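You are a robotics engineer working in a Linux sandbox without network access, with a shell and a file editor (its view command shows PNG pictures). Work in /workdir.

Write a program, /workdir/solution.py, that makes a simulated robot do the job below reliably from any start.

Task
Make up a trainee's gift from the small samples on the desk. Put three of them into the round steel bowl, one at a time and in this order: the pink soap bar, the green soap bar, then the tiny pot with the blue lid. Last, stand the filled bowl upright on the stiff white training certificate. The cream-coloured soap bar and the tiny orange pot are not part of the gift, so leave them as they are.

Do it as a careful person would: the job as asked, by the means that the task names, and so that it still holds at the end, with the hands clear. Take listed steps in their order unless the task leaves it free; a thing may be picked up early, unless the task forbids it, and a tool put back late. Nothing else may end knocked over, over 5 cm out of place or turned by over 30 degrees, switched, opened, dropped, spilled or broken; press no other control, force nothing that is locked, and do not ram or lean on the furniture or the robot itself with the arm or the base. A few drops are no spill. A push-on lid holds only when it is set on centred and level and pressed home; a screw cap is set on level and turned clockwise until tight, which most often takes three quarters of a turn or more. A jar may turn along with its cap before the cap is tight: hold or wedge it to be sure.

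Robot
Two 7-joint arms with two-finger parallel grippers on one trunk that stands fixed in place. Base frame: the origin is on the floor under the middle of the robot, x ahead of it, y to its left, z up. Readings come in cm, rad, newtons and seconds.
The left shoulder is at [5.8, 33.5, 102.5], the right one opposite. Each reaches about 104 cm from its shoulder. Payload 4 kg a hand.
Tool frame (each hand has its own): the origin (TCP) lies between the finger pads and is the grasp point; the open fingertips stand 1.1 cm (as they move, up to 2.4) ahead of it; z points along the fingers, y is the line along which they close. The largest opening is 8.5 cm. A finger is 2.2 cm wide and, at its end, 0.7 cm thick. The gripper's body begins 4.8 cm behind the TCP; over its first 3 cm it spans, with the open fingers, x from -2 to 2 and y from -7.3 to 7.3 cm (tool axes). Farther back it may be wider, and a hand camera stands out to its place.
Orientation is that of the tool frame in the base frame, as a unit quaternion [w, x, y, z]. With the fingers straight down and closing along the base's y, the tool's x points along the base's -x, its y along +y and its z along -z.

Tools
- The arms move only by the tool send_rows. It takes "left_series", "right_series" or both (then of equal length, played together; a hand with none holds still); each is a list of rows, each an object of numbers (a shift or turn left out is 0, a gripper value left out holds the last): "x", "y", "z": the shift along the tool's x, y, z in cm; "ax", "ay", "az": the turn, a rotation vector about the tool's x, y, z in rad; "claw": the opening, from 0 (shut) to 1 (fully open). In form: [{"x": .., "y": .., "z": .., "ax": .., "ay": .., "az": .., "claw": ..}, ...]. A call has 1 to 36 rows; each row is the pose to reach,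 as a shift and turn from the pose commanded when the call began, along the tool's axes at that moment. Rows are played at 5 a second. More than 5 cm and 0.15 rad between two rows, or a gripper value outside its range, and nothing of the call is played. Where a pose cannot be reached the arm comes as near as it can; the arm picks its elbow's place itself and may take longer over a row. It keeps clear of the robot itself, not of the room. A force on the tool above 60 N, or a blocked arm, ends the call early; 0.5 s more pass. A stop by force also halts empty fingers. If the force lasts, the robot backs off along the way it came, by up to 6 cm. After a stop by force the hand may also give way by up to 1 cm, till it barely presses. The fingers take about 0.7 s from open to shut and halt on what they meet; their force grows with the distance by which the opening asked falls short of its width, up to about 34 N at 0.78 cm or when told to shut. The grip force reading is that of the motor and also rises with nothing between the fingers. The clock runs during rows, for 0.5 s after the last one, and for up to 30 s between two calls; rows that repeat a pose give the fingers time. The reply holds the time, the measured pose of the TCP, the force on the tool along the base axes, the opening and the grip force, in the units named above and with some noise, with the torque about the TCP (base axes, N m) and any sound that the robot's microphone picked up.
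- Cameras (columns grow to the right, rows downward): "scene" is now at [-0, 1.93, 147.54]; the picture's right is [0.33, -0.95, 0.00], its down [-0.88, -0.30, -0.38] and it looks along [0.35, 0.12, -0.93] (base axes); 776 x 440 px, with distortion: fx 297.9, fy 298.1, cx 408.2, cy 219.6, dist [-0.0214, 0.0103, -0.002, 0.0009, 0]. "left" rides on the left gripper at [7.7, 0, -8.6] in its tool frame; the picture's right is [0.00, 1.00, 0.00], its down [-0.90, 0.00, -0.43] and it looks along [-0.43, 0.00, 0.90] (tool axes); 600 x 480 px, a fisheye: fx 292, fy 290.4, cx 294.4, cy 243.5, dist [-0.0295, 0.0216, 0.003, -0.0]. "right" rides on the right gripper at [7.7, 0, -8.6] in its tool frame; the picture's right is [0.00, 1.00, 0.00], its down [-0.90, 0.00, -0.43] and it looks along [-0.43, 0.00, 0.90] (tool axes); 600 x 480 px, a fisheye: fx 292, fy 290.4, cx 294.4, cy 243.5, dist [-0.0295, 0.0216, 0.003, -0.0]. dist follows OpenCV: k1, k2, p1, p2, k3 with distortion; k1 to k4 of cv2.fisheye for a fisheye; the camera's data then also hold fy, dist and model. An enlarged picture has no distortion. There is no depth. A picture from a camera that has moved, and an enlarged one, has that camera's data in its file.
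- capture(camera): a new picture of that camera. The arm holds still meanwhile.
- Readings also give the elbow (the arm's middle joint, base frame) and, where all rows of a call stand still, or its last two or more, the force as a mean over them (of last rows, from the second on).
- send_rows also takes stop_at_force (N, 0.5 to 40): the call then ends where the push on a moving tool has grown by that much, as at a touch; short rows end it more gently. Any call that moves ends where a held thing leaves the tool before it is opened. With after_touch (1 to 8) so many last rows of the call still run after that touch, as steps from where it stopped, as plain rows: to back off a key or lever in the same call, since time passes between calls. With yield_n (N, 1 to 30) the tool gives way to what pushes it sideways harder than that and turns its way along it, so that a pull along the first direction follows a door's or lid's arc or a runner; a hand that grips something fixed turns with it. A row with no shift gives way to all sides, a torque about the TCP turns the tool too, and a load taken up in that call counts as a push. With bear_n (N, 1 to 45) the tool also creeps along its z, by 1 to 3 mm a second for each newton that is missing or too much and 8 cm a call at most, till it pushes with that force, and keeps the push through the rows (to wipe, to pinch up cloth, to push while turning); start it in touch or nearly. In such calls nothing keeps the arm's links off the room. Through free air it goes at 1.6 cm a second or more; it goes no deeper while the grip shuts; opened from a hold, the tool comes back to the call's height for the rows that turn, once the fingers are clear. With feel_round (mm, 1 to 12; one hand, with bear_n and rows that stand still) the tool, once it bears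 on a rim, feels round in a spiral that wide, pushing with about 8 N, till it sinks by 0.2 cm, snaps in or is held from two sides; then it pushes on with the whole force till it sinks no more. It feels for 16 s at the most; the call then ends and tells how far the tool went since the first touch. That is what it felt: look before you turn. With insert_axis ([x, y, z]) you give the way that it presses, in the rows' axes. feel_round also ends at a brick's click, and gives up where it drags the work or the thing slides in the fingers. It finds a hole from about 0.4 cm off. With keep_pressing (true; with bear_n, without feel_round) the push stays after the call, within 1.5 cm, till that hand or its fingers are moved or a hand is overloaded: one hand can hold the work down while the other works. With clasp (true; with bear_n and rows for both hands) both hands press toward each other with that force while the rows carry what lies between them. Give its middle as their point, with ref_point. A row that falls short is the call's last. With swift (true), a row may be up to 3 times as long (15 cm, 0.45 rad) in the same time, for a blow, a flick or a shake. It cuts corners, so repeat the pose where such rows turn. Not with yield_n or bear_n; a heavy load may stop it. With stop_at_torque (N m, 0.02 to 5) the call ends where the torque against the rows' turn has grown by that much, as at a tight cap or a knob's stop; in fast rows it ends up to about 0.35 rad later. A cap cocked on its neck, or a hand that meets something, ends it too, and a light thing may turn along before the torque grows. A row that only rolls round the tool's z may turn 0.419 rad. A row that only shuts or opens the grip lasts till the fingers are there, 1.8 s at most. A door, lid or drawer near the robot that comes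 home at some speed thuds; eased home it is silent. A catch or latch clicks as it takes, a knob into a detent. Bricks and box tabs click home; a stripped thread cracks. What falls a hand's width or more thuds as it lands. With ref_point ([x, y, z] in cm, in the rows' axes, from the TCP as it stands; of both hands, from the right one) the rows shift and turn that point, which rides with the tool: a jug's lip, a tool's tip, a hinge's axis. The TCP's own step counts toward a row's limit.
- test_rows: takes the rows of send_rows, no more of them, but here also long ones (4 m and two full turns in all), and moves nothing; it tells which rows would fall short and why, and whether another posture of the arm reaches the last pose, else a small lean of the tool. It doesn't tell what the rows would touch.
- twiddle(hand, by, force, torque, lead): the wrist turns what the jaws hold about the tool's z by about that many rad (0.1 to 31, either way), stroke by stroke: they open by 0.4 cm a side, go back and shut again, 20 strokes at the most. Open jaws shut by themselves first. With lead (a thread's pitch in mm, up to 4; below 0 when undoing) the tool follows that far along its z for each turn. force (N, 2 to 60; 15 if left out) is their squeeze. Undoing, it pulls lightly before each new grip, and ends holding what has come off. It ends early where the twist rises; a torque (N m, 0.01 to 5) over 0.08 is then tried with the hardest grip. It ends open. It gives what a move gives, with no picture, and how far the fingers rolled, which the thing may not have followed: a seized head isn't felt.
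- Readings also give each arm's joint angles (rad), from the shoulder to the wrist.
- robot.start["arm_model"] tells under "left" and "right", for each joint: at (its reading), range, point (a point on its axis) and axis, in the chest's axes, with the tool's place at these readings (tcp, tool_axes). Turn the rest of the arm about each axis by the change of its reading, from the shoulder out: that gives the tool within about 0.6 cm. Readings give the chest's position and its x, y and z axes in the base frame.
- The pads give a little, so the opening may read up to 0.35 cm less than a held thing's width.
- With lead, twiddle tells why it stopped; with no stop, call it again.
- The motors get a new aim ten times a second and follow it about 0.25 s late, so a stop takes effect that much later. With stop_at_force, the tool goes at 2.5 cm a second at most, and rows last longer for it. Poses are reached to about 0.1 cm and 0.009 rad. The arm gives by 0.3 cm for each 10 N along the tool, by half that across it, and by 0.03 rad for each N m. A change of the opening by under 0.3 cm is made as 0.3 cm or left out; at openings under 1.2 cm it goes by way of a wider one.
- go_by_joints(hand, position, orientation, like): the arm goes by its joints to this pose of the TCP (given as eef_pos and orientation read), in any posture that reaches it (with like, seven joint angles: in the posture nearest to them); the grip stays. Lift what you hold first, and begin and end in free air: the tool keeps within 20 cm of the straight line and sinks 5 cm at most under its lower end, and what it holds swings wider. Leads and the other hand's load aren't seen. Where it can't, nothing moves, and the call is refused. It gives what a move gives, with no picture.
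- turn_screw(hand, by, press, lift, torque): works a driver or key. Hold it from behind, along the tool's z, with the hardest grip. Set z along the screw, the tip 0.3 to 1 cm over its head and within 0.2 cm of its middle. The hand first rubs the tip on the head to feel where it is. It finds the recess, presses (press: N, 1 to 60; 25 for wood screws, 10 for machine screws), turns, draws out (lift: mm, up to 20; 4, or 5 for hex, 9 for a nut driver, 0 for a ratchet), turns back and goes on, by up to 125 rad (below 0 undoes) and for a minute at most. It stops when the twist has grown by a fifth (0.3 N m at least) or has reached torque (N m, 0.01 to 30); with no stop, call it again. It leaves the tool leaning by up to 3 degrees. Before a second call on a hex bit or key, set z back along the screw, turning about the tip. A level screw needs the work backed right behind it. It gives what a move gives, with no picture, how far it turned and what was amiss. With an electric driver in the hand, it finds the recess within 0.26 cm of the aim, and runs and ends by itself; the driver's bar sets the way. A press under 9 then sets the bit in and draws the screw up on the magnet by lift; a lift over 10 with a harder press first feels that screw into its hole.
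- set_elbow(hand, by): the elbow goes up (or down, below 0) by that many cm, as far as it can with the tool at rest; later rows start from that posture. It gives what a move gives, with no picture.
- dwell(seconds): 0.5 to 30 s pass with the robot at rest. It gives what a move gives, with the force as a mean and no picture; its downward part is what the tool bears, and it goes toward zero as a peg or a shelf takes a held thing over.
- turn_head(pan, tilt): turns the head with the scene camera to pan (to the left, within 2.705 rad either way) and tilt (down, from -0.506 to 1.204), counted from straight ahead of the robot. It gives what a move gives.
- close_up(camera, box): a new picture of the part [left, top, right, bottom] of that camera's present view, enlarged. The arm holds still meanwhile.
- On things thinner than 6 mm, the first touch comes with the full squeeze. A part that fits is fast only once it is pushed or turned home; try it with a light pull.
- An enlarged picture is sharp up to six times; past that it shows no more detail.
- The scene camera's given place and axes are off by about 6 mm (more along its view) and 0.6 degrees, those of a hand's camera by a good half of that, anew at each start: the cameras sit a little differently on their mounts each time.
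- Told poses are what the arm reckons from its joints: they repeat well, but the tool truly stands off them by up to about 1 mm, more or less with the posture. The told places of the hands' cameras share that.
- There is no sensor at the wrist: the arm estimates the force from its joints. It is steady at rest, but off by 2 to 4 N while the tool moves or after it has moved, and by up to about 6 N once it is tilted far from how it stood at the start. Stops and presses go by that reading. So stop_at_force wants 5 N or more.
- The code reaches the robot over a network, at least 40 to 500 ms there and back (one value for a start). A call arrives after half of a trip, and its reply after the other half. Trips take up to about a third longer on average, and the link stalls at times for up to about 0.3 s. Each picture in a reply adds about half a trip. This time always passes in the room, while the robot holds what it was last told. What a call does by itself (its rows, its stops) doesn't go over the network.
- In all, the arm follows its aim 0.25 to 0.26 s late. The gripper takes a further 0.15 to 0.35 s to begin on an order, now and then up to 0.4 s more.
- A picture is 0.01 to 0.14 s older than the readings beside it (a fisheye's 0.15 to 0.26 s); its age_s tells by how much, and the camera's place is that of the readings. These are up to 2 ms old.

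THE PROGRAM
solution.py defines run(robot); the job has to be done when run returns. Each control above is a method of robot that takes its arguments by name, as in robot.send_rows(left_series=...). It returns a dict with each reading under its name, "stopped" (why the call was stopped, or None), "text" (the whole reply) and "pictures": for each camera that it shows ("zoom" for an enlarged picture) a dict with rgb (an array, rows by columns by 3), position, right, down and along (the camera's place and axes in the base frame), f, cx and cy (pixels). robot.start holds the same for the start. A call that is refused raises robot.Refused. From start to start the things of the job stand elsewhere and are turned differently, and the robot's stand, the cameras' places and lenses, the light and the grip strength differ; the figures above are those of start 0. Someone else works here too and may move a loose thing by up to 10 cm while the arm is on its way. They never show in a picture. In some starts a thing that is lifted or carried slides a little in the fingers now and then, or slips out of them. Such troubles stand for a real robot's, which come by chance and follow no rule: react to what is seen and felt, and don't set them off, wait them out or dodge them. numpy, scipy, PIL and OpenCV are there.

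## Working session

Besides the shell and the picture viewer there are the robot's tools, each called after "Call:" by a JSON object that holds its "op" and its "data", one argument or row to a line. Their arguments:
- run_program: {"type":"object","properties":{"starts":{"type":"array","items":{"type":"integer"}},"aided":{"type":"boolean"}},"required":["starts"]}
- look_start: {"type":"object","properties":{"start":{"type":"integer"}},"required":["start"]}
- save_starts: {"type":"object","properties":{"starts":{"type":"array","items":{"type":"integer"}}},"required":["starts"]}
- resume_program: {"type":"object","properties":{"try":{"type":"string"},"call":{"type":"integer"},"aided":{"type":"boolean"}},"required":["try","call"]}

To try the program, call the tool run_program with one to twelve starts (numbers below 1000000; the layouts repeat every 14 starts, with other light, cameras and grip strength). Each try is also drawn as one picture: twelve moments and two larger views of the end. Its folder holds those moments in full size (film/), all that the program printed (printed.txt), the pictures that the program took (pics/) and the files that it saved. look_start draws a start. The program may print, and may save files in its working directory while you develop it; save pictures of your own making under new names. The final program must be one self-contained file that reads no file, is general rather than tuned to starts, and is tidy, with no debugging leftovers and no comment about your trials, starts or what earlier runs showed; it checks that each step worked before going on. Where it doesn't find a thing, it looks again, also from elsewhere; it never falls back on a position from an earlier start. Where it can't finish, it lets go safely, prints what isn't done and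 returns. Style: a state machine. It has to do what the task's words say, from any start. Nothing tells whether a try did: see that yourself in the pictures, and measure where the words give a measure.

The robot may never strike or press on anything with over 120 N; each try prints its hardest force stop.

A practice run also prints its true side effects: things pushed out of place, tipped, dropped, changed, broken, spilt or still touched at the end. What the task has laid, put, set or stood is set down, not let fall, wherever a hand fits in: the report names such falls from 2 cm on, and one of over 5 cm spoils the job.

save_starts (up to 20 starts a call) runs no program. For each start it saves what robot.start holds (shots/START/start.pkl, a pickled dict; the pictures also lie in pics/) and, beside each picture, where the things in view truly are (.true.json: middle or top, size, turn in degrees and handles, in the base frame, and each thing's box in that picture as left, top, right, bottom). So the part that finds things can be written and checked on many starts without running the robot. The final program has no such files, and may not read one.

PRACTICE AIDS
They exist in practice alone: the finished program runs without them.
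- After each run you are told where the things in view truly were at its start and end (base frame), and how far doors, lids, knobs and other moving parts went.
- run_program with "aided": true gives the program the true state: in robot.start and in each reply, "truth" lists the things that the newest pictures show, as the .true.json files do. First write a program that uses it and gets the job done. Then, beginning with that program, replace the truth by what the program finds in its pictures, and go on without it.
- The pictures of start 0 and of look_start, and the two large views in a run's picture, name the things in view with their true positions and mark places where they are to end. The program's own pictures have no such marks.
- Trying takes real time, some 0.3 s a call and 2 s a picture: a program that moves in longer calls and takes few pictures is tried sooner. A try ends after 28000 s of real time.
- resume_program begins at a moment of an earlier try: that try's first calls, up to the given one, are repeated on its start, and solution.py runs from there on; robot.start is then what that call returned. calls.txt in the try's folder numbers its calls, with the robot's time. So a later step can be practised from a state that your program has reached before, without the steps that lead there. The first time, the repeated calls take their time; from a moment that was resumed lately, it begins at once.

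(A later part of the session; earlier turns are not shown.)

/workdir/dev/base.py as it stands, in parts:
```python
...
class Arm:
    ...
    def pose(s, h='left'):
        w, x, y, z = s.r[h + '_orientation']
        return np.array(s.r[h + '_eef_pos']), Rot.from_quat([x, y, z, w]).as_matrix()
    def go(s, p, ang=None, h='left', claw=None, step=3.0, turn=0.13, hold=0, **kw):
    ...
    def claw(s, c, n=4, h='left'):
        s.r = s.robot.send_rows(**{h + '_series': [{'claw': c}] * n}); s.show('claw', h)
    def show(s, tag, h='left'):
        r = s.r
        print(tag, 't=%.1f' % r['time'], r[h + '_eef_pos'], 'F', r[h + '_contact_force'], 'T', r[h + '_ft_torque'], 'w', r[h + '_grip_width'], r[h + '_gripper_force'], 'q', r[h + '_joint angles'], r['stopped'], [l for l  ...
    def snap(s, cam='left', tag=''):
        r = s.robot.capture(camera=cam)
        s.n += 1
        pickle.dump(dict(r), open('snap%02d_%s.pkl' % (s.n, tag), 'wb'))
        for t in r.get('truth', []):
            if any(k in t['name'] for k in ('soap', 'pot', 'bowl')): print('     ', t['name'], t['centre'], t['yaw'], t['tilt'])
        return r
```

Call:
{"op": "run_program", "data": {
  "starts": [0],
  "aided": true
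}}

```text
start 0: the program ran to its end; ended at 36 s after 25 calls; force stops 0; side effects: none; picture: runs/003_start0/film.png
truly, at the start (base frame, cm): unstamped soap bar middle [60.0, -6.0, 76.2], turned 90.0 degrees; steel wash bowl middle [55.0, 25.0, 78.8], turned 90.0 degrees; unstamped soap bar middle [68.0, 4.0, 76.2], turned 90.0 degrees; sample pot middle [68.0, 14.0, 76.4], turned 90.0 degrees; certificate holder middle [30.8, 3.9, 75.2], turned 91.0 degrees; toner box lid middle [29.2, -29.8, 87.2], turned to 4.6 degrees (shut 0.0, open 130.0); large white wrapping sheet middle [62.2, 25.5, 75.0], its own corners [[76.6, -13.0, 75.0], [83.6, 60.6, 75.0], [47.8, 64.1, 75.1], [40.7, -9.6, 75.0]], 100% lying open; unstamped soap bar middle [57.0, 44.0, 76.2], turned 90.0 degrees; sample pot middle [71.0, 26.0, 76.4], turned 90.0 degrees; green folder middle [36.2, 49.5, 75.5], its own corners [[43.9, 36.2, 75.3], [44.8, 62.2, 75.5], [28.4, 62.8, 75.5], [27.5, 36.8, 75.4]], 100% lying open; toner box middle [28.8, -29.8, 80.6], turned 92.0 degrees; new toner cartridge middle [28.8, -29.8, 79.4], turned 92.0 degrees; red board folder middle [36.6, 54.5, 75.2], turned 87.0 degrees
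truly, at the end (base frame, cm): unstamped soap bar middle [60.0, -6.0, 76.2], turned 90.0 degrees; steel wash bowl middle [55.0, 25.0, 78.8], turned 90.0 degrees; unstamped soap bar middle [68.0, 4.0, 76.2], turned 90.0 degrees; sample pot middle [68.0, 14.0, 76.4], turned 90.0 degrees; certificate holder middle [30.8, 3.9, 75.2], turned 91.0 degrees; toner box lid middle [29.2, -29.8, 87.2], turned to 4.6 degrees (shut 0.0, open 130.0); large white wrapping sheet middle [62.2, 25.5, 75.0], its own corners [[76.6, -13.0, 75.0], [83.6, 60.6, 75.0], [47.8, 64.1, 75.1], [40.7, -9.6, 75.0]], 100% lying open; wrapping paper offcut middle [60.0, -21.2, 75.0], its own corners [[74.1, -31.1, 75.0], [75.8, -14.1, 75.0], [45.9, -11.3, 75.0], [44.3, -28.2, 75.0]], 100% lying open; toner box middle [28.8, -29.8, 80.6], turned 92.0 degrees; sample pot middle [71.0, 26.0, 76.4], turned 90.0 degrees; unstamped soap bar middle [57.0, 44.0, 76.2], turned 90.0 degrees
truly, parts that move: toner box lid turns from 0 (shut) to 130 (open) degrees: 4.6 at the start, 4.6 to 4.6 on the way, 4.6 at the end
e, as far along as the tool got ["stopped in row 9 (left hand): the force on the tool changed by as much as was asked; the commanded pose now lies on the row's line, as far along as the tool got"]
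time: 26.0
left_eef_pos: [55.0, 25.03, 78.31]
left_orientation: [0.001, -0.705, 0.709, 0.004]
left_contact_force: [0.4, -0.8, 0.7]
left_ft_torque: [0.09, 0.09, 0.27]
left_grip_width: 0.0
left_gripper_force: 27.0
left_joint angles: [-0.051, 0.799, -0.344, 1.648, 0.365, 0.764, 1.112]
left_elbow: [36.02, 35.11, 132.0]
right_eef_pos: [41.97, -42.01, 112.01]
right_orientation: [0.0, -0.002, 1.0, 0.0]
right_contact_force: [0.7, 0.2, 0.2]
right_ft_torque: [0.04, 0.25, 0.08]
right_grip_width: 8.52
right_gripper_force: 0.0
right_joint angles: [0.161, 0.134, 0.487, 1.487, -0.063, 1.534, -2.815]
right_elbow: [12.0, -32.62, 144.1]
left joints allow a turn about the tool's z of: [2.443, -5.411]
chest position: [0.01, 0.0, 102.46]
chest axes: [[1.0, 0.0, 0.0], [0.0, 1.0, 0.0], [0.0, 0.0, 1.0]]
head pan, tilt: [0.332, 1.185]
stopped in row 9 (left hand): the force on the tool changed by as much as was asked; the commanded pose now lies on the row's line, as far along as the tool got
      unstamped soap bar [60.0, -6.0, 76.2] 90.0 0
      steel wash bowl [55.0, 25.0, 78.8] 90.0 0
      unstamped soap bar [68.0, 4.0, 76.2] 90.0 0
      sample pot [68.0, 14.0, 76.4] 90.0 0
      sample pot [71.0, 26.0, 76.4] 90.0 0
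      unstamped soap bar [57.0, 44.0, 76.2] 90.0 0
go t=27.9 [54.91, 25.04, 94.99] F [0.1, 0.4, 0.9] T [-0.02, 0.15, -0.19] w 0.0 27.4 q [-0.113, 0.564, -0.44, 1.47, 0.248, 1.162, 1.204] None []
go t=30.1 [45.0, 5.0, 90.07] F [1.1, 0.9, -0.4] T [-0.14, 0.04, 0.36] w 0.0 27.6 q [0.344, 0.592, -0.436, 1.602, 0.284, 1.011, 0.702] None []
go t=31.6 [45.01, 4.95, 79.94] F [1.1, -0.4, -1.1] T [-0.04, 0.31, 0.34] w 0.0 27.4 q [0.386, 0.745, -0.37, 1.705, 0.363, 0.757, 0.637] None []
go t=34.3 [45.01, 5.0, 77.48] F [-0.3, 0.3, 1.9] T [-0.01, 0.09, 0.24] w 0.0 27.4 q [0.396, 0.789, -0.351, 1.721, 0.386, 0.7, 0.627] stopped in row 11 (left hand): the force on the tool changed by as much as was asked; the commanded pose now lies on the row's line, as far along as the tool got ["stopped in row 11 (left hand): the force on the tool changed by as much as was asked; the commanded pose now lies on the row's line, as far along as the tool got"]
go t=36.1 [44.95, 4.97, 94.99] F [1.0, -0.3, -0.7] T [-0.07, 0.24, 0.25] w 0.0 27.1 q [0.328, 0.534, -0.461, 1.524, 0.25, 1.14, 0.733] None []
```

```bash
cd /workdir; head -c 7000 runs/003_start0/printed.txt | cut -c1-260; ls runs/003_start0/pics; cat > dev/mont.py <<'EOF'
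import sys
from PIL import Image, ImageDraw
out, nc, files = sys.argv[1], int(sys.argv[2]), sys.argv[3:]
ims=[Image.open(f).convert('RGB') for f in files]
w=max(i.size[0] for i in ims); h=max(i.size[1] for i in ims)
M=Image.new('RGB',(w*nc,h*((len(ims)+nc-1)//nc)))
for i,im in enumerate(ims):
    ImageDraw.Draw(im).text((3,3),'/'.join(files[i].split('/')[-3:]),fill=(255,255,0))
    M.paste(im,((i%nc)*w,(i//nc)*h))
M.save(out)
EOF
python3 dev/mont.py m.png 3 $(ls runs/003_start0/pics/*.png | grep -v 000_)
```

```text
go t=2.0 [41.96, -41.97, 112.02] F [0.0, -0.2, 0.6] T [0.1, 0.05, 0.24] w 8.52 0.0 q [0.164, 0.133, 0.485, 1.491, -0.061, 1.532, -2.817] None []
go t=6.0 [54.93, 20.1, 108.09] F [-0.4, 0.7, 0.5] T [-0.17, -0.13, -0.06] w 8.52 0.1 q [0.058, 0.504, -0.363, 1.11, 0.173, 1.56, 1.19] None []
      unstamped soap bar [60.0, -6.0, 76.2] 90.0 0
      steel wash bowl [55.0, 25.0, 78.8] 90.0 0
      unstamped soap bar [68.0, 4.0, 76.2] 90.0 0
      sample pot [68.0, 14.0, 76.4] 90.0 0
      sample pot [71.0, 26.0, 76.4] 90.0 0
      unstamped soap bar [57.0, 44.0, 76.2] 90.0 0
[{'name': 'unstamped soap bar', 'centre': [60.0, -6.0, 76.2], 'size': [7.6, 5.2, 2.4], 'yaw': 90.0, 'tilt': 0, 'foot_top_z': [75.0, 77.4]}, {'name': 'steel wash bowl', 'centre': [55.0, 25.0, 78.8], 'size': [18.0, 17.6, 7.5], 'yaw': 90.0, 'tilt': 0, 'foot_top_z
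go t=10.2 [48.09, 19.86, 107.89] F [0.0, -0.4, 1.8] T [0.05, 0.09, 0.17] w 8.52 0.1 q [0.25, 0.311, -0.072, 1.381, 0.023, 1.447, -0.323] None []
      unstamped soap bar [60.0, -6.0, 76.2] 90.0 0
      steel wash bowl [55.0, 25.0, 78.8] 90.0 0
      unstamped soap bar [68.0, 4.0, 76.2] 90.0 0
      sample pot [68.0, 14.0, 76.4] 90.0 0
      sample pot [71.0, 26.0, 76.4] 90.0 0
      unstamped soap bar [57.0, 44.0, 76.2] 90.0 0
go t=12.2 [47.27, 25.03, 92.01] F [-0.2, -0.1, 2.1] T [0.0, -0.04, 0.08] w 8.52 0.2 q [0.152, 0.403, -0.049, 1.787, 0.023, 0.951, -0.213] None []
      unstamped soap bar [60.0, -6.0, 76.2] 90.0 0
      steel wash bowl [55.0, 25.0, 78.8] 90.0 0
      unstamped soap bar [68.0, 4.0, 76.2] 90.0 0
      sample pot [68.0, 14.0, 76.4] 90.0 0
      unstamped soap bar [57.0, 44.0, 76.2] 90.0 0
      sample pot [71.0, 26.0, 76.4] 90.0 0
go t=15.0 [68.02, 13.95, 85.92] F [0.0, -0.6, 0.4] T [0.11, -0.01, 0.19] w 8.52 0.0 q [0.33, 0.834, 0.007, 1.213, 0.077, 0.908, -0.37] None []
      unstamped soap bar [60.0, -6.0, 76.2] 90.0 0
      steel wash bowl [55.0, 25.0, 78.8] 90.0 0
      unstamped soap bar [68.0, 4.0, 76.2] 90.0 0
      sample pot [68.0, 14.0, 76.4] 90.0 0
      sample pot [71.0, 26.0, 76.4] 90.0 0
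      unstamped soap bar [57.0, 44.0, 76.2] 90.0 0
go t=18.6 [59.93, -5.93, 86.01] F [0.5, 0.0, -1.3] T [-0.04, -0.01, 0.17] w 8.52 0.0 q [0.508, 1.052, -0.363, 0.775, 0.325, 1.354, 0.808] None []
      unstamped soap bar [60.0, -6.0, 76.2] 90.0 0
      steel wash bowl [55.0, 25.0, 78.8] 90.0 0
      unstamped soap bar [68.0, 4.0, 76.2] 90.0 0
      sample pot [68.0, 14.0, 76.4] 90.0 0
      sample pot [71.0, 26.0, 76.4] 90.0 0
3.51 times; it has an f, cx and cy of its own
go t=21.9 [55.03, 25.02, 94.96] F [0.5, -1.0, -1.0] T [0.26, 0.1, 0.18] w 0.0 27.5 q [-0.112, 0.567, -0.436, 1.461, 0.246, 1.168, 1.206] None []
go t=23.5 [54.93, 24.93, 80.02] F [1.9, 0.6, 0.9] T [-0.03, 0.35, 0.26] w 0.0 26.7 q [-0.063, 0.768, -0.358, 1.644, 0.346, 0.794, 1.119] None []
go t=26.0 [55.0, 25.03, 78.31] F [0.4, -0.8, 0.7] T [0.09, 0.09, 0.27] w 0.0 27.0 q [-0.051, 0.799, -0.344, 1.648, 0.365, 0.764, 1.112] stopped in row 9 (left hand): the force on the tool changed by as much as was asked; the commanded pose now lies on the row'
time: 26.0
left_eef_pos: [55.0, 25.03, 78.31]
left_orientation: [0.001, -0.705, 0.709, 0.004]
left_contact_force: [0.4, -0.8, 0.7]
left_ft_torque: [0.09, 0.09, 0.27]
left_grip_width: 0.0
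left_gripper_force: 27.0
left_joint angles: [-0.051, 0.799, -0.344, 1.648, 0.365, 0.764, 1.112]
left_elbow: [36.02, 35.11, 132.0]
right_eef_pos: [41.97, -42.01, 112.01]
right_orientation: [0.0, -0.002, 1.0, 0.0]
right_contact_force: [0.7, 0.2, 0.2]
right_ft_torque: [0.04, 0.25, 0.08]
right_grip_width: 8.52
right_gripper_force: 0.0
right_joint angles: [0.161, 0.134, 0.487, 1.487, -0.063, 1.534, -2.815]
right_elbow: [12.0, -32.62, 144.1]
left joints allow a turn about the tool's z of: [2.443, -5.411]
chest position: [0.01, 0.0, 102.46]
chest axes: [[1.0, 0.0, 0.0], [0.0, 1.0, 0.0], [0.0, 0.0, 1.0]]
head pan, tilt: [0.332, 1.185]
stopped in row 9 (left hand): the force on the tool changed by as much as was asked; the commanded pose now lies on the row's line, as far along as the tool got
      unstamped soap bar [60.0, -6.0, 76.2] 90.0 0
      steel wash bowl [55.0, 25.0, 78.8] 90.0 0
      unstamped soap bar [68.0, 4.0, 76.2] 90.0 0
      sample pot [68.0, 14.0, 76.4] 90.0 0
      sample pot [71.0, 26.0, 76.4] 90.0 0
      unstamped soap bar [57.0, 44.0, 76.2] 90.0 0
go t=27.9 [54.91, 25.04, 94.99] F [0.1, 0.4, 0.9] T [-0.02, 0.15, -0.19] w 0.0 27.4 q [-0.113, 0.564, -0.44, 1.47, 0.248, 1.162, 1.204] None []
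go t=30.1 [45.0, 5.0, 90.07] F [1.1, 0.9, -0.4] T [-0.14, 0.04, 0.36] w 0.0 27.6 q [0.344, 0.592, -0.436, 1.602, 0.284, 1.011, 0.702] None []
go t=31.6 [45.01, 4.95, 79.94] F [1.1, -0.4, -1.1] T [-0.04, 0.31, 0.34] w 0.0 27.4 q [0.386, 0.745, -0.37, 1.705, 0.363, 0.757, 0.637] None []
go t=34.3 [45.01, 5.0, 77.48] F [-0.3, 0.3, 1.9] T [-0.01, 0.09, 0.24] w 0.0 27.4 q [0.396, 0.789, -0.351, 1.721, 0.386, 0.7, 0.627] stopped in row 11 (left hand): the force on the tool changed by as much as was asked; the commanded pose now lies on the row's 
go t=36.1 [44.95, 4.97, 94.99] F [1.0, -0.3, -0.7] T [-0.07, 
000_left.json
000_left.png
000_right.json
000_right.png
000_scene.json
000_scene.png
004_left.json
004_left.png
006_left.json
006_left.png
009_left.json
009_left.png
010_zoom.json
010_zoom.png
012_left.json
012_left.png
013_zoom.json
013_zoom.png
016_left.json
016_left.png
017_zoom.json
017_zoom.png
018_zoom.json
018_zoom.png
021_zoom.json
021_zoom.png
024_left.json
024_left.png
```

View /workdir/m.png

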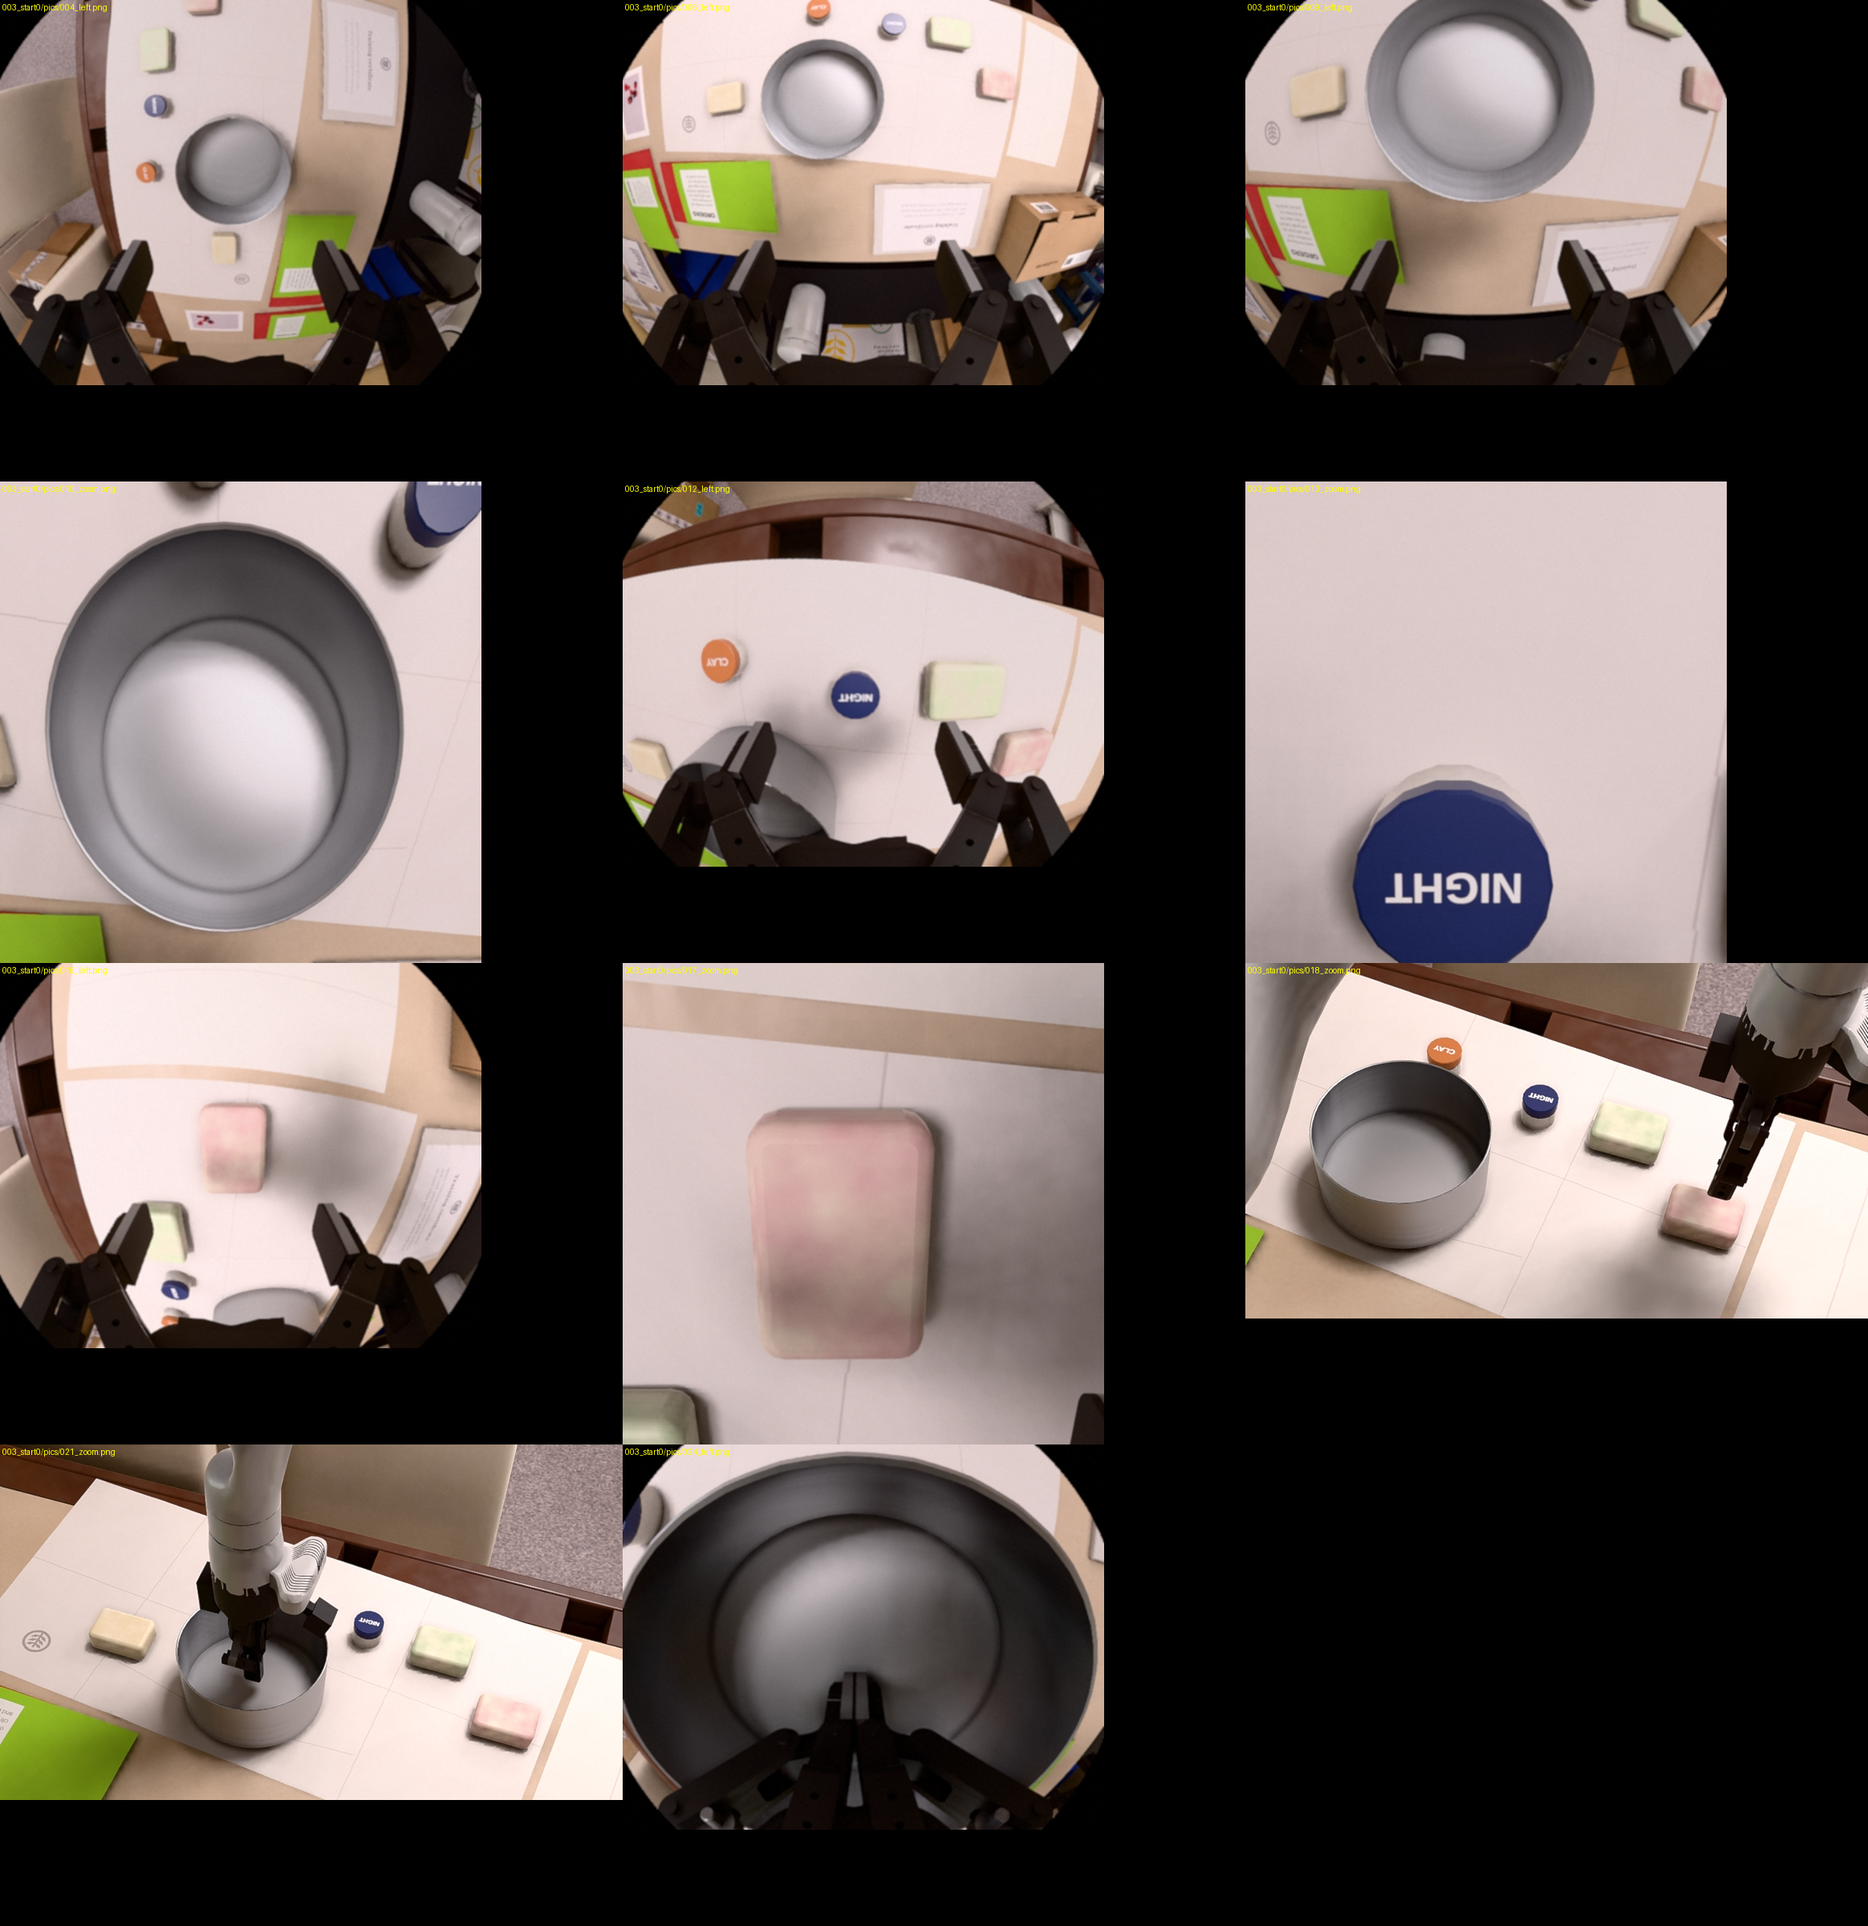

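```bash
cd /workdir; cat > dev/cam.py <<'EOF'
import numpy as np, cv2, json, pickle
from PIL import Image
def load(png):
    p = json.load(open(png[:-4] + '.json'))
    p = {k: (np.array(v) if isinstance(v, list) else v) for k, v in p.items()}
    p['rgb'] = np.array(Image.open(png).convert('RGB'))
    return p
def project(p, X):
    d = np.asarray(X, float) - p['position']
    x, y, z = d @ p['right'], d @ p['down'], d @ p['along']
    m = p.get('model')
    if m == 'fisheye':
        r = np.hypot(x, y) + 1e-9; t = np.arctan2(r, z); k = p['dist']; t2 = t * t
        s = t * (1 + t2 * (k[0] + t2 * (k[1] + t2 * (k[2] + t2 * k[3])))) / r
        u, v = x * s, y * s
    else:
        u, v = x / z, y / z
        if m:
            k1, k2, p1, p2, k3 = p['dist']; r2 = u * u + v * v; s = 1 + r2 * (k1 + r2 * (k2 + r2 * k3))
            u, v = u * s + 2 * p1 * u * v + p2 * (r2 + 2 * u * u), v * s + p1 * (r2 + 2 * v * v) + 2 * p2 * u * v
    return np.stack([p['f'] * u + p['cx'], p.get('fy', p['f']) * v + p['cy']], -1)
def topview(p, c, half, z, res):
    a = np.arange(-half, half + 1e-6, res)
    X, Y = np.meshgrid(c[0] + a, c[1] + a, indexing='ij')
    uv = project(p, np.stack([X, Y, np.full_like(X, z)], -1)).astype(np.float32)
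    return cv2.remap(p['rgb'], uv[..., 0], uv[..., 1], cv2.INTER_LINEAR)
EOF
cat > dev/t1.py <<'EOF'
from cam import *
out=[]
for f in ('010_zoom','009_left','024_left'):
  p=load(f'/workdir/runs/003_start0/pics/{f}.png')
  row=[]
  for z in (82.5,75.85):
    im=topview(p,(55,25),11,z,0.04)
    for r in (7,8,9):
        for a in np.arange(0,360,10): cv2.ellipse(im,(275,275),(int(r/.04),int(r/.04)),0,a,a+2,(255,0,0),1)
    row.append(im)
  out.append(np.vstack(row))
Image.fromarray(np.hstack(out)).save('/workdir/m.png')
EOF
cd dev; python3 t1.py
```

```text
(no output)
```

View /workdir/m.png

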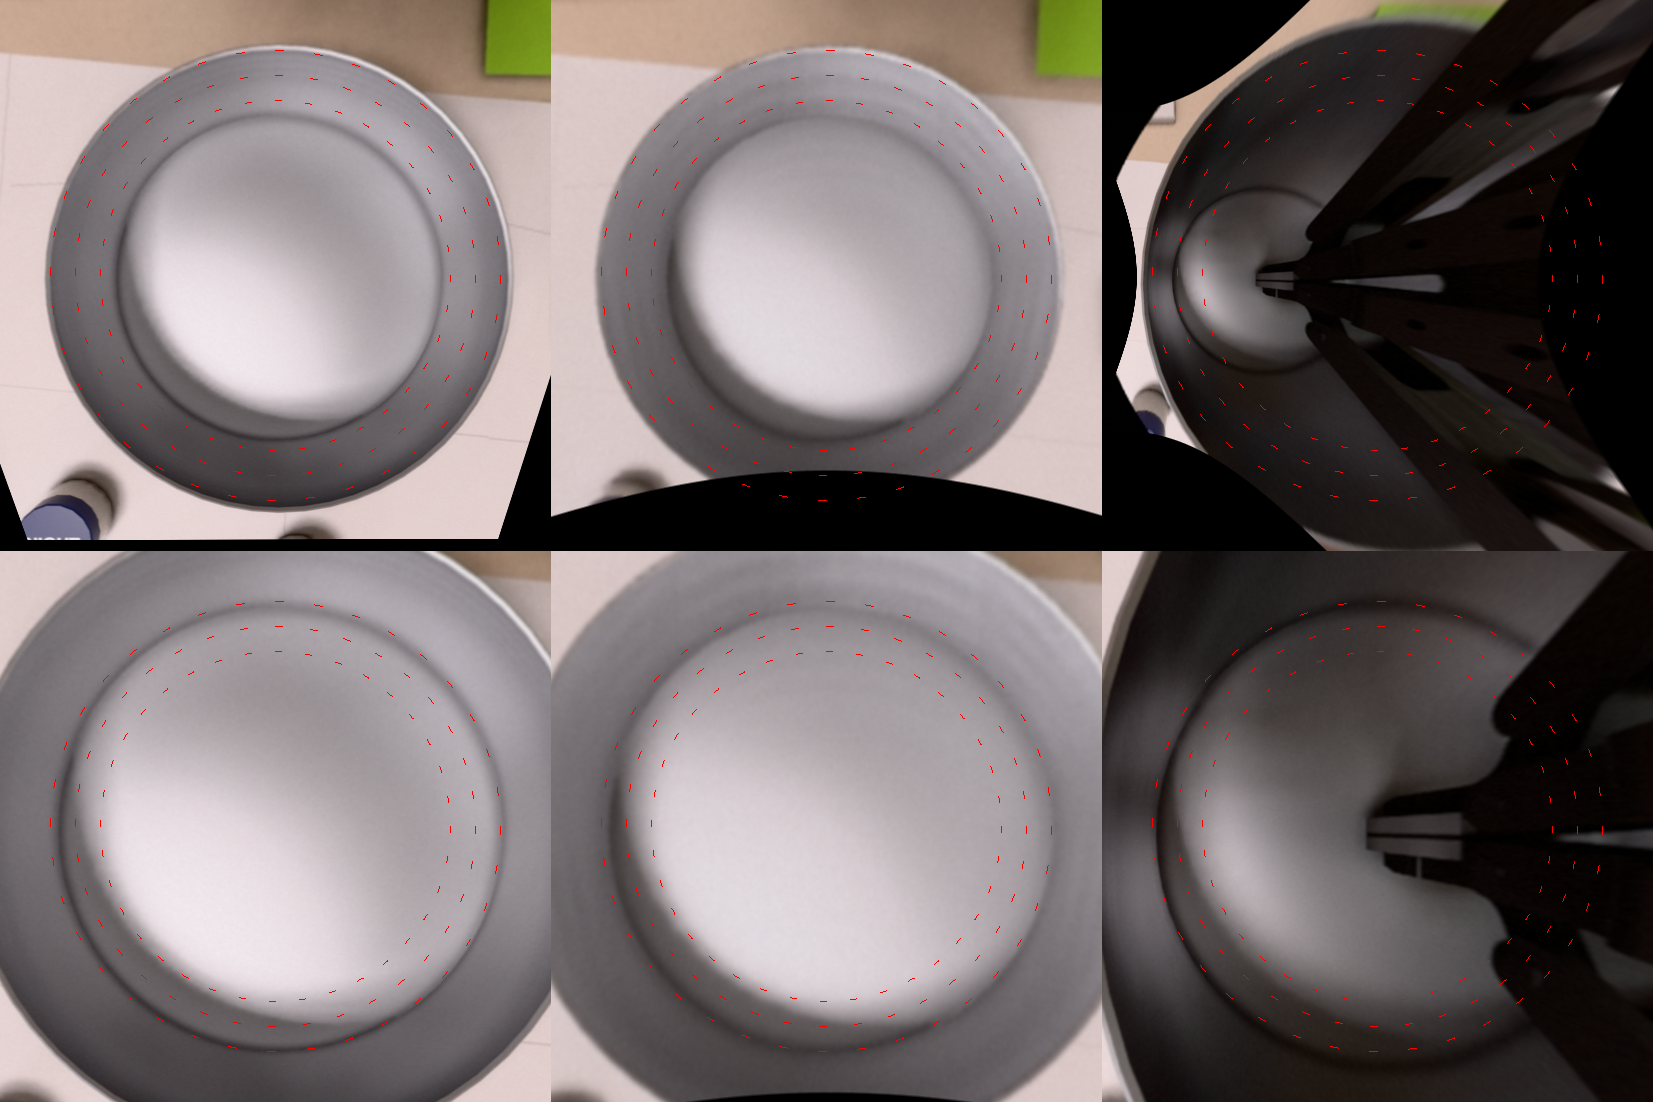

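```bash
cd /workdir; cat dev/base.py > solution.py; cat >> solution.py <<'EOF'

def zoom(a, tag, half=45):
    p, R = a.pose()
    c = a.robot.start['pictures']['scene']
    d = p - 6 * R[:, 2] - c['position']
    u = c['f'] * (d @ c['right']) / (d @ c['along']) + c['cx']; v = c['f'] * (d @ c['down']) / (d @ c['along']) + c['cy']
    r = a.robot.close_up(camera='scene', box=[int(max(0, u - half)), int(max(0, v - half)), int(u + half), int(v + half)])
    pickle.dump((p, R, r['pictures']['zoom']), open(f'z_{tag}.pkl', 'wb'))

def run(robot):
    a = Arm(robot)
    H = np.pi / 2
    a.go([42, -42, 112], h='right')
    a.go([45, 20, 108], 0)
    a.go([33, 8, 96], (0, -0.7))
    zoom(a, 'open', 70)
    a.claw(5.2 / 8.5); zoom(a, 'mid', 70)
    a.claw(0); zoom(a, 'shut', 70)
    a.go([33, 8, 96], (-H, 0, 0.6)); zoom(a, 'side', 80)
    a.go([45, 20, 100], 0, claw=0.45)
    # rim grip on the left side of the bowl
    a.go([55, 33.8, 90], 0)
    a.snap(tag='rim')
    a.go([55, 33.8, 81.2], 0, step=0.5, stop_at_force=6)
    a.claw(0); a.snap(tag='pinch')
    a.r = robot.dwell(seconds=0.5); a.show('dwell')
    a.go([55, 33.8, 85], 0, step=1, hold=3)
    a.snap(tag='lift'); zoom(a, 'lift', 70)
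    a.go([30.8, 12.7, 85], 0, step=1.5, hold=3)
    a.snap(tag='over'); zoom(a, 'over', 70)
    a.go([30.8, 12.7, 81], 0, step=0.3, stop_at_force=6)
    a.snap(tag='down')
    a.claw(0.4)
    a.go([30.8, 12.7, 100], 0)
    a.snap(tag='end')
EOF
```

```text
(no output)
```

Call:
{"op": "run_program", "data": {
  "starts": [0],
  "aided": true
}}

```text
start 0: the program ran to its end; ended at 48 s after 29 calls; force stops 0; side effects: none; picture: runs/004_start0/film.png
truly, at the start (base frame, cm): unstamped soap bar middle [60.0, -6.0, 76.2], turned 90.0 degrees; steel wash bowl middle [55.0, 25.0, 78.8], turned 90.0 degrees; unstamped soap bar middle [68.0, 4.0, 76.2], turned 90.0 degrees; sample pot middle [68.0, 14.0, 76.4], turned 90.0 degrees; certificate holder middle [30.8, 3.9, 75.2], turned 91.0 degrees; toner box lid middle [29.2, -29.8, 87.2], turned to 4.6 degrees (shut 0.0, open 130.0); large white wrapping sheet middle [62.2, 25.5, 75.0], its own corners [[76.6, -13.0, 75.0], [83.6, 60.6, 75.0], [47.8, 64.1, 75.1], [40.7, -9.6, 75.0]], 100% lying open; unstamped soap bar middle [57.0, 44.0, 76.2], turned 90.0 degrees; sample pot middle [71.0, 26.0, 76.4], turned 90.0 degrees; green folder middle [36.2, 49.5, 75.5], its own corners [[43.9, 36.2, 75.3], [44.8, 62.2, 75.5], [28.4, 62.8, 75.5], [27.5, 36.8, 75.4]], 100% lying open; toner box middle [28.8, -29.8, 80.6], turned 92.0 degrees; new toner cartridge middle [28.8, -29.8, 79.4], turned 92.0 degrees; red board folder middle [36.6, 54.5, 75.2], turned 87.0 degrees
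truly, at the end (base frame, cm): unstamped soap bar middle [60.0, -6.0, 76.2], turned 90.0 degrees; steel wash bowl middle [30.9, 4.0, 79.3], turned 91.0 degrees; unstamped soap bar middle [68.0, 4.0, 76.2], turned 90.0 degrees; sample pot middle [68.0, 14.0, 76.4], turned 90.0 degrees; certificate holder middle [30.8, 3.8, 75.2], turned 91.0 degrees; toner box lid middle [29.2, -29.8, 87.2], turned to 4.6 degrees (shut 0.0, open 130.0); toner box middle [28.8, -29.8, 80.6], turned 92.0 degrees; new toner cartridge middle [28.8, -29.8, 79.4], turned 92.0 degrees; large white wrapping sheet middle [62.2, 25.5, 75.0], its own corners [[76.6, -13.0, 75.0], [83.6, 60.6, 75.0], [47.8, 64.1, 75.1], [40.7, -9.6, 75.0]], 100% lying open; green folder middle [36.2, 49.5, 75.5], its own corners [[43.9, 36.2, 75.3], [44.8, 62.2, 75.5], [28.4, 62.8, 75.5], [27.5, 36.8, 75.4]], 100% lying open
truly, parts that move: toner box lid turns from 0 (shut) to 130 (open) degrees: 4.6 at the start, 4.6 to 4.6 on the way, 4.6 at the end
 76.2] 90.0 0
      steel wash bowl [55.0, 25.0, 78.8] 90.0 0
      unstamped soap bar [68.0, 4.0, 76.2] 90.0 0
      sample pot [68.0, 14.0, 76.4] 90.0 0
      unstamped soap bar [57.0, 44.0, 76.2] 90.0 0
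      sample pot [71.0, 26.0, 76.4] 90.0 0
dwell t=32.2 [55.0, 33.65, 81.29] F [0.3, -0.3, 1.4] T [-0.33, 0.19, 0.32] w 0.55 33.1 q [-0.094, 0.703, -0.11, 1.669, 0.084, 0.775, -0.049] None []
go t=34.2 [54.95, 33.83, 84.97] F [-0.1, -0.2, -1.6] T [0.12, 0.07, -0.09] w 0.55 32.1 q [-0.072, 0.641, -0.096, 1.639, 0.094, 0.864, -0.068] None []
      unstamped soap bar [60.0, -6.0, 76.2] 90.0 0
      steel wash bowl [55.0, 25.3, 82.1] 90.0 3
      unstamped soap bar [68.0, 4.0, 76.2] 90.0 0
      sample pot [68.0, 14.0, 76.4] 90.0 0
      unstamped soap bar [57.0, 44.0, 76.2] 90.0 0
      sample pot [71.0, 26.0, 76.4] 90.0 0
go t=40.1 [30.79, 12.77, 85.15] F [0.9, 1.4, -3.1] T [-0.09, 0.17, 0.04] w 0.55 32.5 q [0.564, 0.354, -0.14, 2.192, 0.077, 0.6, -0.759] None []
      unstamped soap bar [60.0, -6.0, 76.2] 90.0 0
      steel wash bowl [30.9, 4.2, 81.9] 92.0 2
      unstamped soap bar [68.0, 4.0, 76.2] 90.0 0
      sample pot [68.0, 14.0, 76.4] 90.0 0
      unstamped soap bar [57.0, 44.0, 76.2] 90.0 0
      sample pot [71.0, 26.0, 76.4] 90.0 0
go t=43.4 [30.82, 12.66, 82.3] F [0.3, -1.2, 0.1] T [0.18, -0.08, 0.17] w 0.55 32.5 q [0.564, 0.422, -0.134, 2.234, 0.089, 0.478, -0.757] stopped in row 12 (left hand): the force on the tool changed by as much as was asked; the commanded pose now lies on the row's line, as far along as the tool got ["stopped in row 12 (left hand): the force on the tool changed by as much as was asked; the commanded pose now lies on the row's line, as far along as the tool got"]
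      unstamped soap bar [60.0, -6.0, 76.2] 90.0 0
      steel wash bowl [30.9, 4.0, 79.3] 91.0 0
      unstamped soap bar [68.0, 4.0, 76.2] 90.0 0
      sample pot [68.0, 14.0, 76.4] 90.0 0
      unstamped soap bar [57.0, 44.0, 76.2] 90.0 0
      sample pot [71.0, 26.0, 76.4] 90.0 0
claw t=45.6 [30.77, 12.69, 82.27] F [-0.5, -0.4, 0.0] T [0.09, -0.27, 0.34] w 3.41 0.0 q [0.595, 0.424, -0.115, 2.227, 0.105, 0.492, -0.785] None []
go t=47.5 [30.81, 12.67, 99.99] F [-0.1, -0.5, 1.8] T [0.18, 0.09, 0.17] w 3.41 0.1 q [0.541, 0.094, -0.154, 1.918, 0.016, 1.133, -0.702] None []
      unstamped soap bar [60.0, -6.0, 76.2] 90.0 0
      steel wash bowl [30.9, 4.0, 79.3] 91.0 0
      unstamped soap bar [68.0, 4.0, 76.2] 90.0 0
      sample pot [68.0, 14.0, 76.4] 90.0 0
```

```bash
cd /workdir; grep -v '^      ' runs/004_start0/printed.txt | cut -c1-200; ls runs/004_start0/ runs/004_start0/pics; cat > dev/t2.py <<'EOF'
from cam import *
out=[]
for tag in ('open','mid','shut','side'):
    p,R,pic=pickle.load(open(f'/workdir/runs/004_start0/z_{tag}.pkl','rb'))
    res=0.04
    a=np.arange(-12,12,res); b=np.arange(-22,4,res)
    B,A=np.meshgrid(b,a,indexing='ij')
    ax=R[:,0] if tag=='side' else R[:,1]
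    X=p+A[...,None]*ax+B[...,None]*R[:,2]
    uv=project(pic,X).astype(np.float32)
    im=cv2.remap(pic['rgb'],uv[...,0],uv[...,1],cv2.INTER_LINEAR)
    im=(255*(im/255.)**0.6).astype(np.uint8)
    for i in range(-12,12,2):
        for j in range(-22,4,2):
            cv2.circle(im,(int((i+12)/res),int((j+22)/res)),3 if i==0 or j==0 else 1,(255,0,0),-1)
    out.append(im)
Image.fromarray(np.vstack([np.hstack(out[:2]),np.hstack(out[2:])])).save('/workdir/m.png')
EOF
cd dev; python3 t2.py; cd ..; python3 dev/mont.py m2.png 3 $(ls runs/004_start0/pics/*.png | grep -v 000_ | tail -8)
```

```text
go t=2.0 [41.96, -41.97, 112.02] F [0.0, -0.2, 0.6] T [0.1, 0.05, 0.24] w 8.52 0.0 q [0.164, 0.133, 0.485, 1.491, -0.061, 1.532, -2.817] None []
go t=8.3 [45.02, 19.96, 108.01] F [1.2, -0.1, 0.9] T [-0.01, 0.31, 0.12] w 8.52 0.0 q [0.159, 0.248, -0.211, 1.468, 0.052, 1.428, -0.374] None []
go t=10.4 [32.94, 8.06, 95.97] F [0.6, 0.7, 1.1] T [-0.05, 0.14, 0.31] w 8.52 0.0 q [0.323, 0.693, -0.286, 1.424, -0.19, 1.644, -0.552] None []
claw t=12.5 [32.97, 8.01, 95.99] F [-0.1, 0.7, 0.6] T [-0.03, 0.14, 0.31] w 5.23 0.0 q [0.323, 0.693, -0.286, 1.422, -0.192, 1.644, -0.552] None []
claw t=15.1 [32.97, 8.01, 95.99] F [-0.1, 0.8, 0.5] T [-0.04, 0.16, 0.32] w 0.0 24.9 q [0.323, 0.693, -0.286, 1.422, -0.192, 1.644, -0.552] None []
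go t=19.0 [33.06, 8.05, 96.06] F [0.5, -2.4, -0.3] T [0.44, -0.1, 0.39] w 0.0 25.0 q [0.773, 0.152, -0.48, 2.243, 0.96, 0.815, -0.379] None []
go t=22.4 [45.06, 19.95, 100.0] F [-0.4, 0.7, 1.0] T [-0.36, -0.27, -0.08] w 3.79 0.0 q [0.201, 0.297, -0.154, 1.663, 0.045, 1.183, -0.36] None []
go t=24.4 [54.99, 33.93, 89.93] F [0.3, -0.4, 1.5] T [-0.04, 0.13, 0.27] w 3.79 0.1 q [-0.094, 0.574, -0.117, 1.571, 0.079, 1.002, -0.049] None []
go t=28.7 [55.0, 33.67, 81.26] F [-0.4, 1.0, 0.3] T [-0.14, 0.05, 0.42] w 3.79 0.1 q [-0.084, 0.703, -0.101, 1.669, 0.089, 0.773, -0.061] None []
claw t=30.9 [55.0, 33.65, 81.29] F [0.5, -0.3, 1.5] T [-0.34, 0.23, 0.33] w 0.55 32.4 q [-0.094, 0.703, -0.11, 1.669, 0.084, 0.775, -0.049] None []
dwell t=32.2 [55.0, 33.65, 81.29] F [0.3, -0.3, 1.4] T [-0.33, 0.19, 0.32] w 0.55 33.1 q [-0.094, 0.703, -0.11, 1.669, 0.084, 0.775, -0.049] None []
go t=34.2 [54.95, 33.83, 84.97] F [-0.1, -0.2, -1.6] T [0.12, 0.07, -0.09] w 0.55 32.1 q [-0.072, 0.641, -0.096, 1.639, 0.094, 0.864, -0.068] None []
go t=40.1 [30.79, 12.77, 85.15] F [0.9, 1.4, -3.1] T [-0.09, 0.17, 0.04] w 0.55 32.5 q [0.564, 0.354, -0.14, 2.192, 0.077, 0.6, -0.759] None []
go t=43.4 [30.82, 12.66, 82.3] F [0.3, -1.2, 0.1] T [0.18, -0.08, 0.17] w 0.55 32.5 q [0.564, 0.422, -0.134, 2.234, 0.089, 0.478, -0.757] stopped in row 12 (left hand): the force on the tool changed b
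claw t=45.6 [30.77, 12.69, 82.27] F [-0.5, -0.4, 0.0] T [0.09, -0.27, 0.34] w 3.41 0.0 q [0.595, 0.424, -0.115, 2.227, 0.105, 0.492, -0.785] None []
go t=47.5 [30.81, 12.67, 99.99] F [-0.1, -0.5, 1.8] T [0.18, 0.09, 0.17] w 3.41 0.1 q [0.541, 0.094, -0.154, 1.918, 0.016, 1.133, -0.702] None []
runs/004_start0/:
calls.txt
film
film.png
pics
printed.txt
snap01_rim.pkl
snap02_pinch.pkl
snap03_lift.pkl
snap04_over.pkl
snap05_down.pkl
snap06_end.pkl
solution.py
z_lift.pkl
z_mid.pkl
z_open.pkl
z_over.pkl
z_shut.pkl
z_side.pkl

runs/004_start0/pics:
000_left.json
000_left.png
000_right.json
000_right.png
000_scene.json
000_scene.png
006_zoom.json
006_zoom.png
009_zoom.json
009_zoom.png
011_zoom.json
011_zoom.png
014_zoom.json
014_zoom.png
018_left.json
018_left.png
022_left.json
022_left.png
025_left.json
025_left.png
026_zoom.json
026_zoom.png
029_left.json
029_left.png
030_zoom.json
030_zoom.png
032_left.json
032_left.png
036_left.json
036_left.png
```

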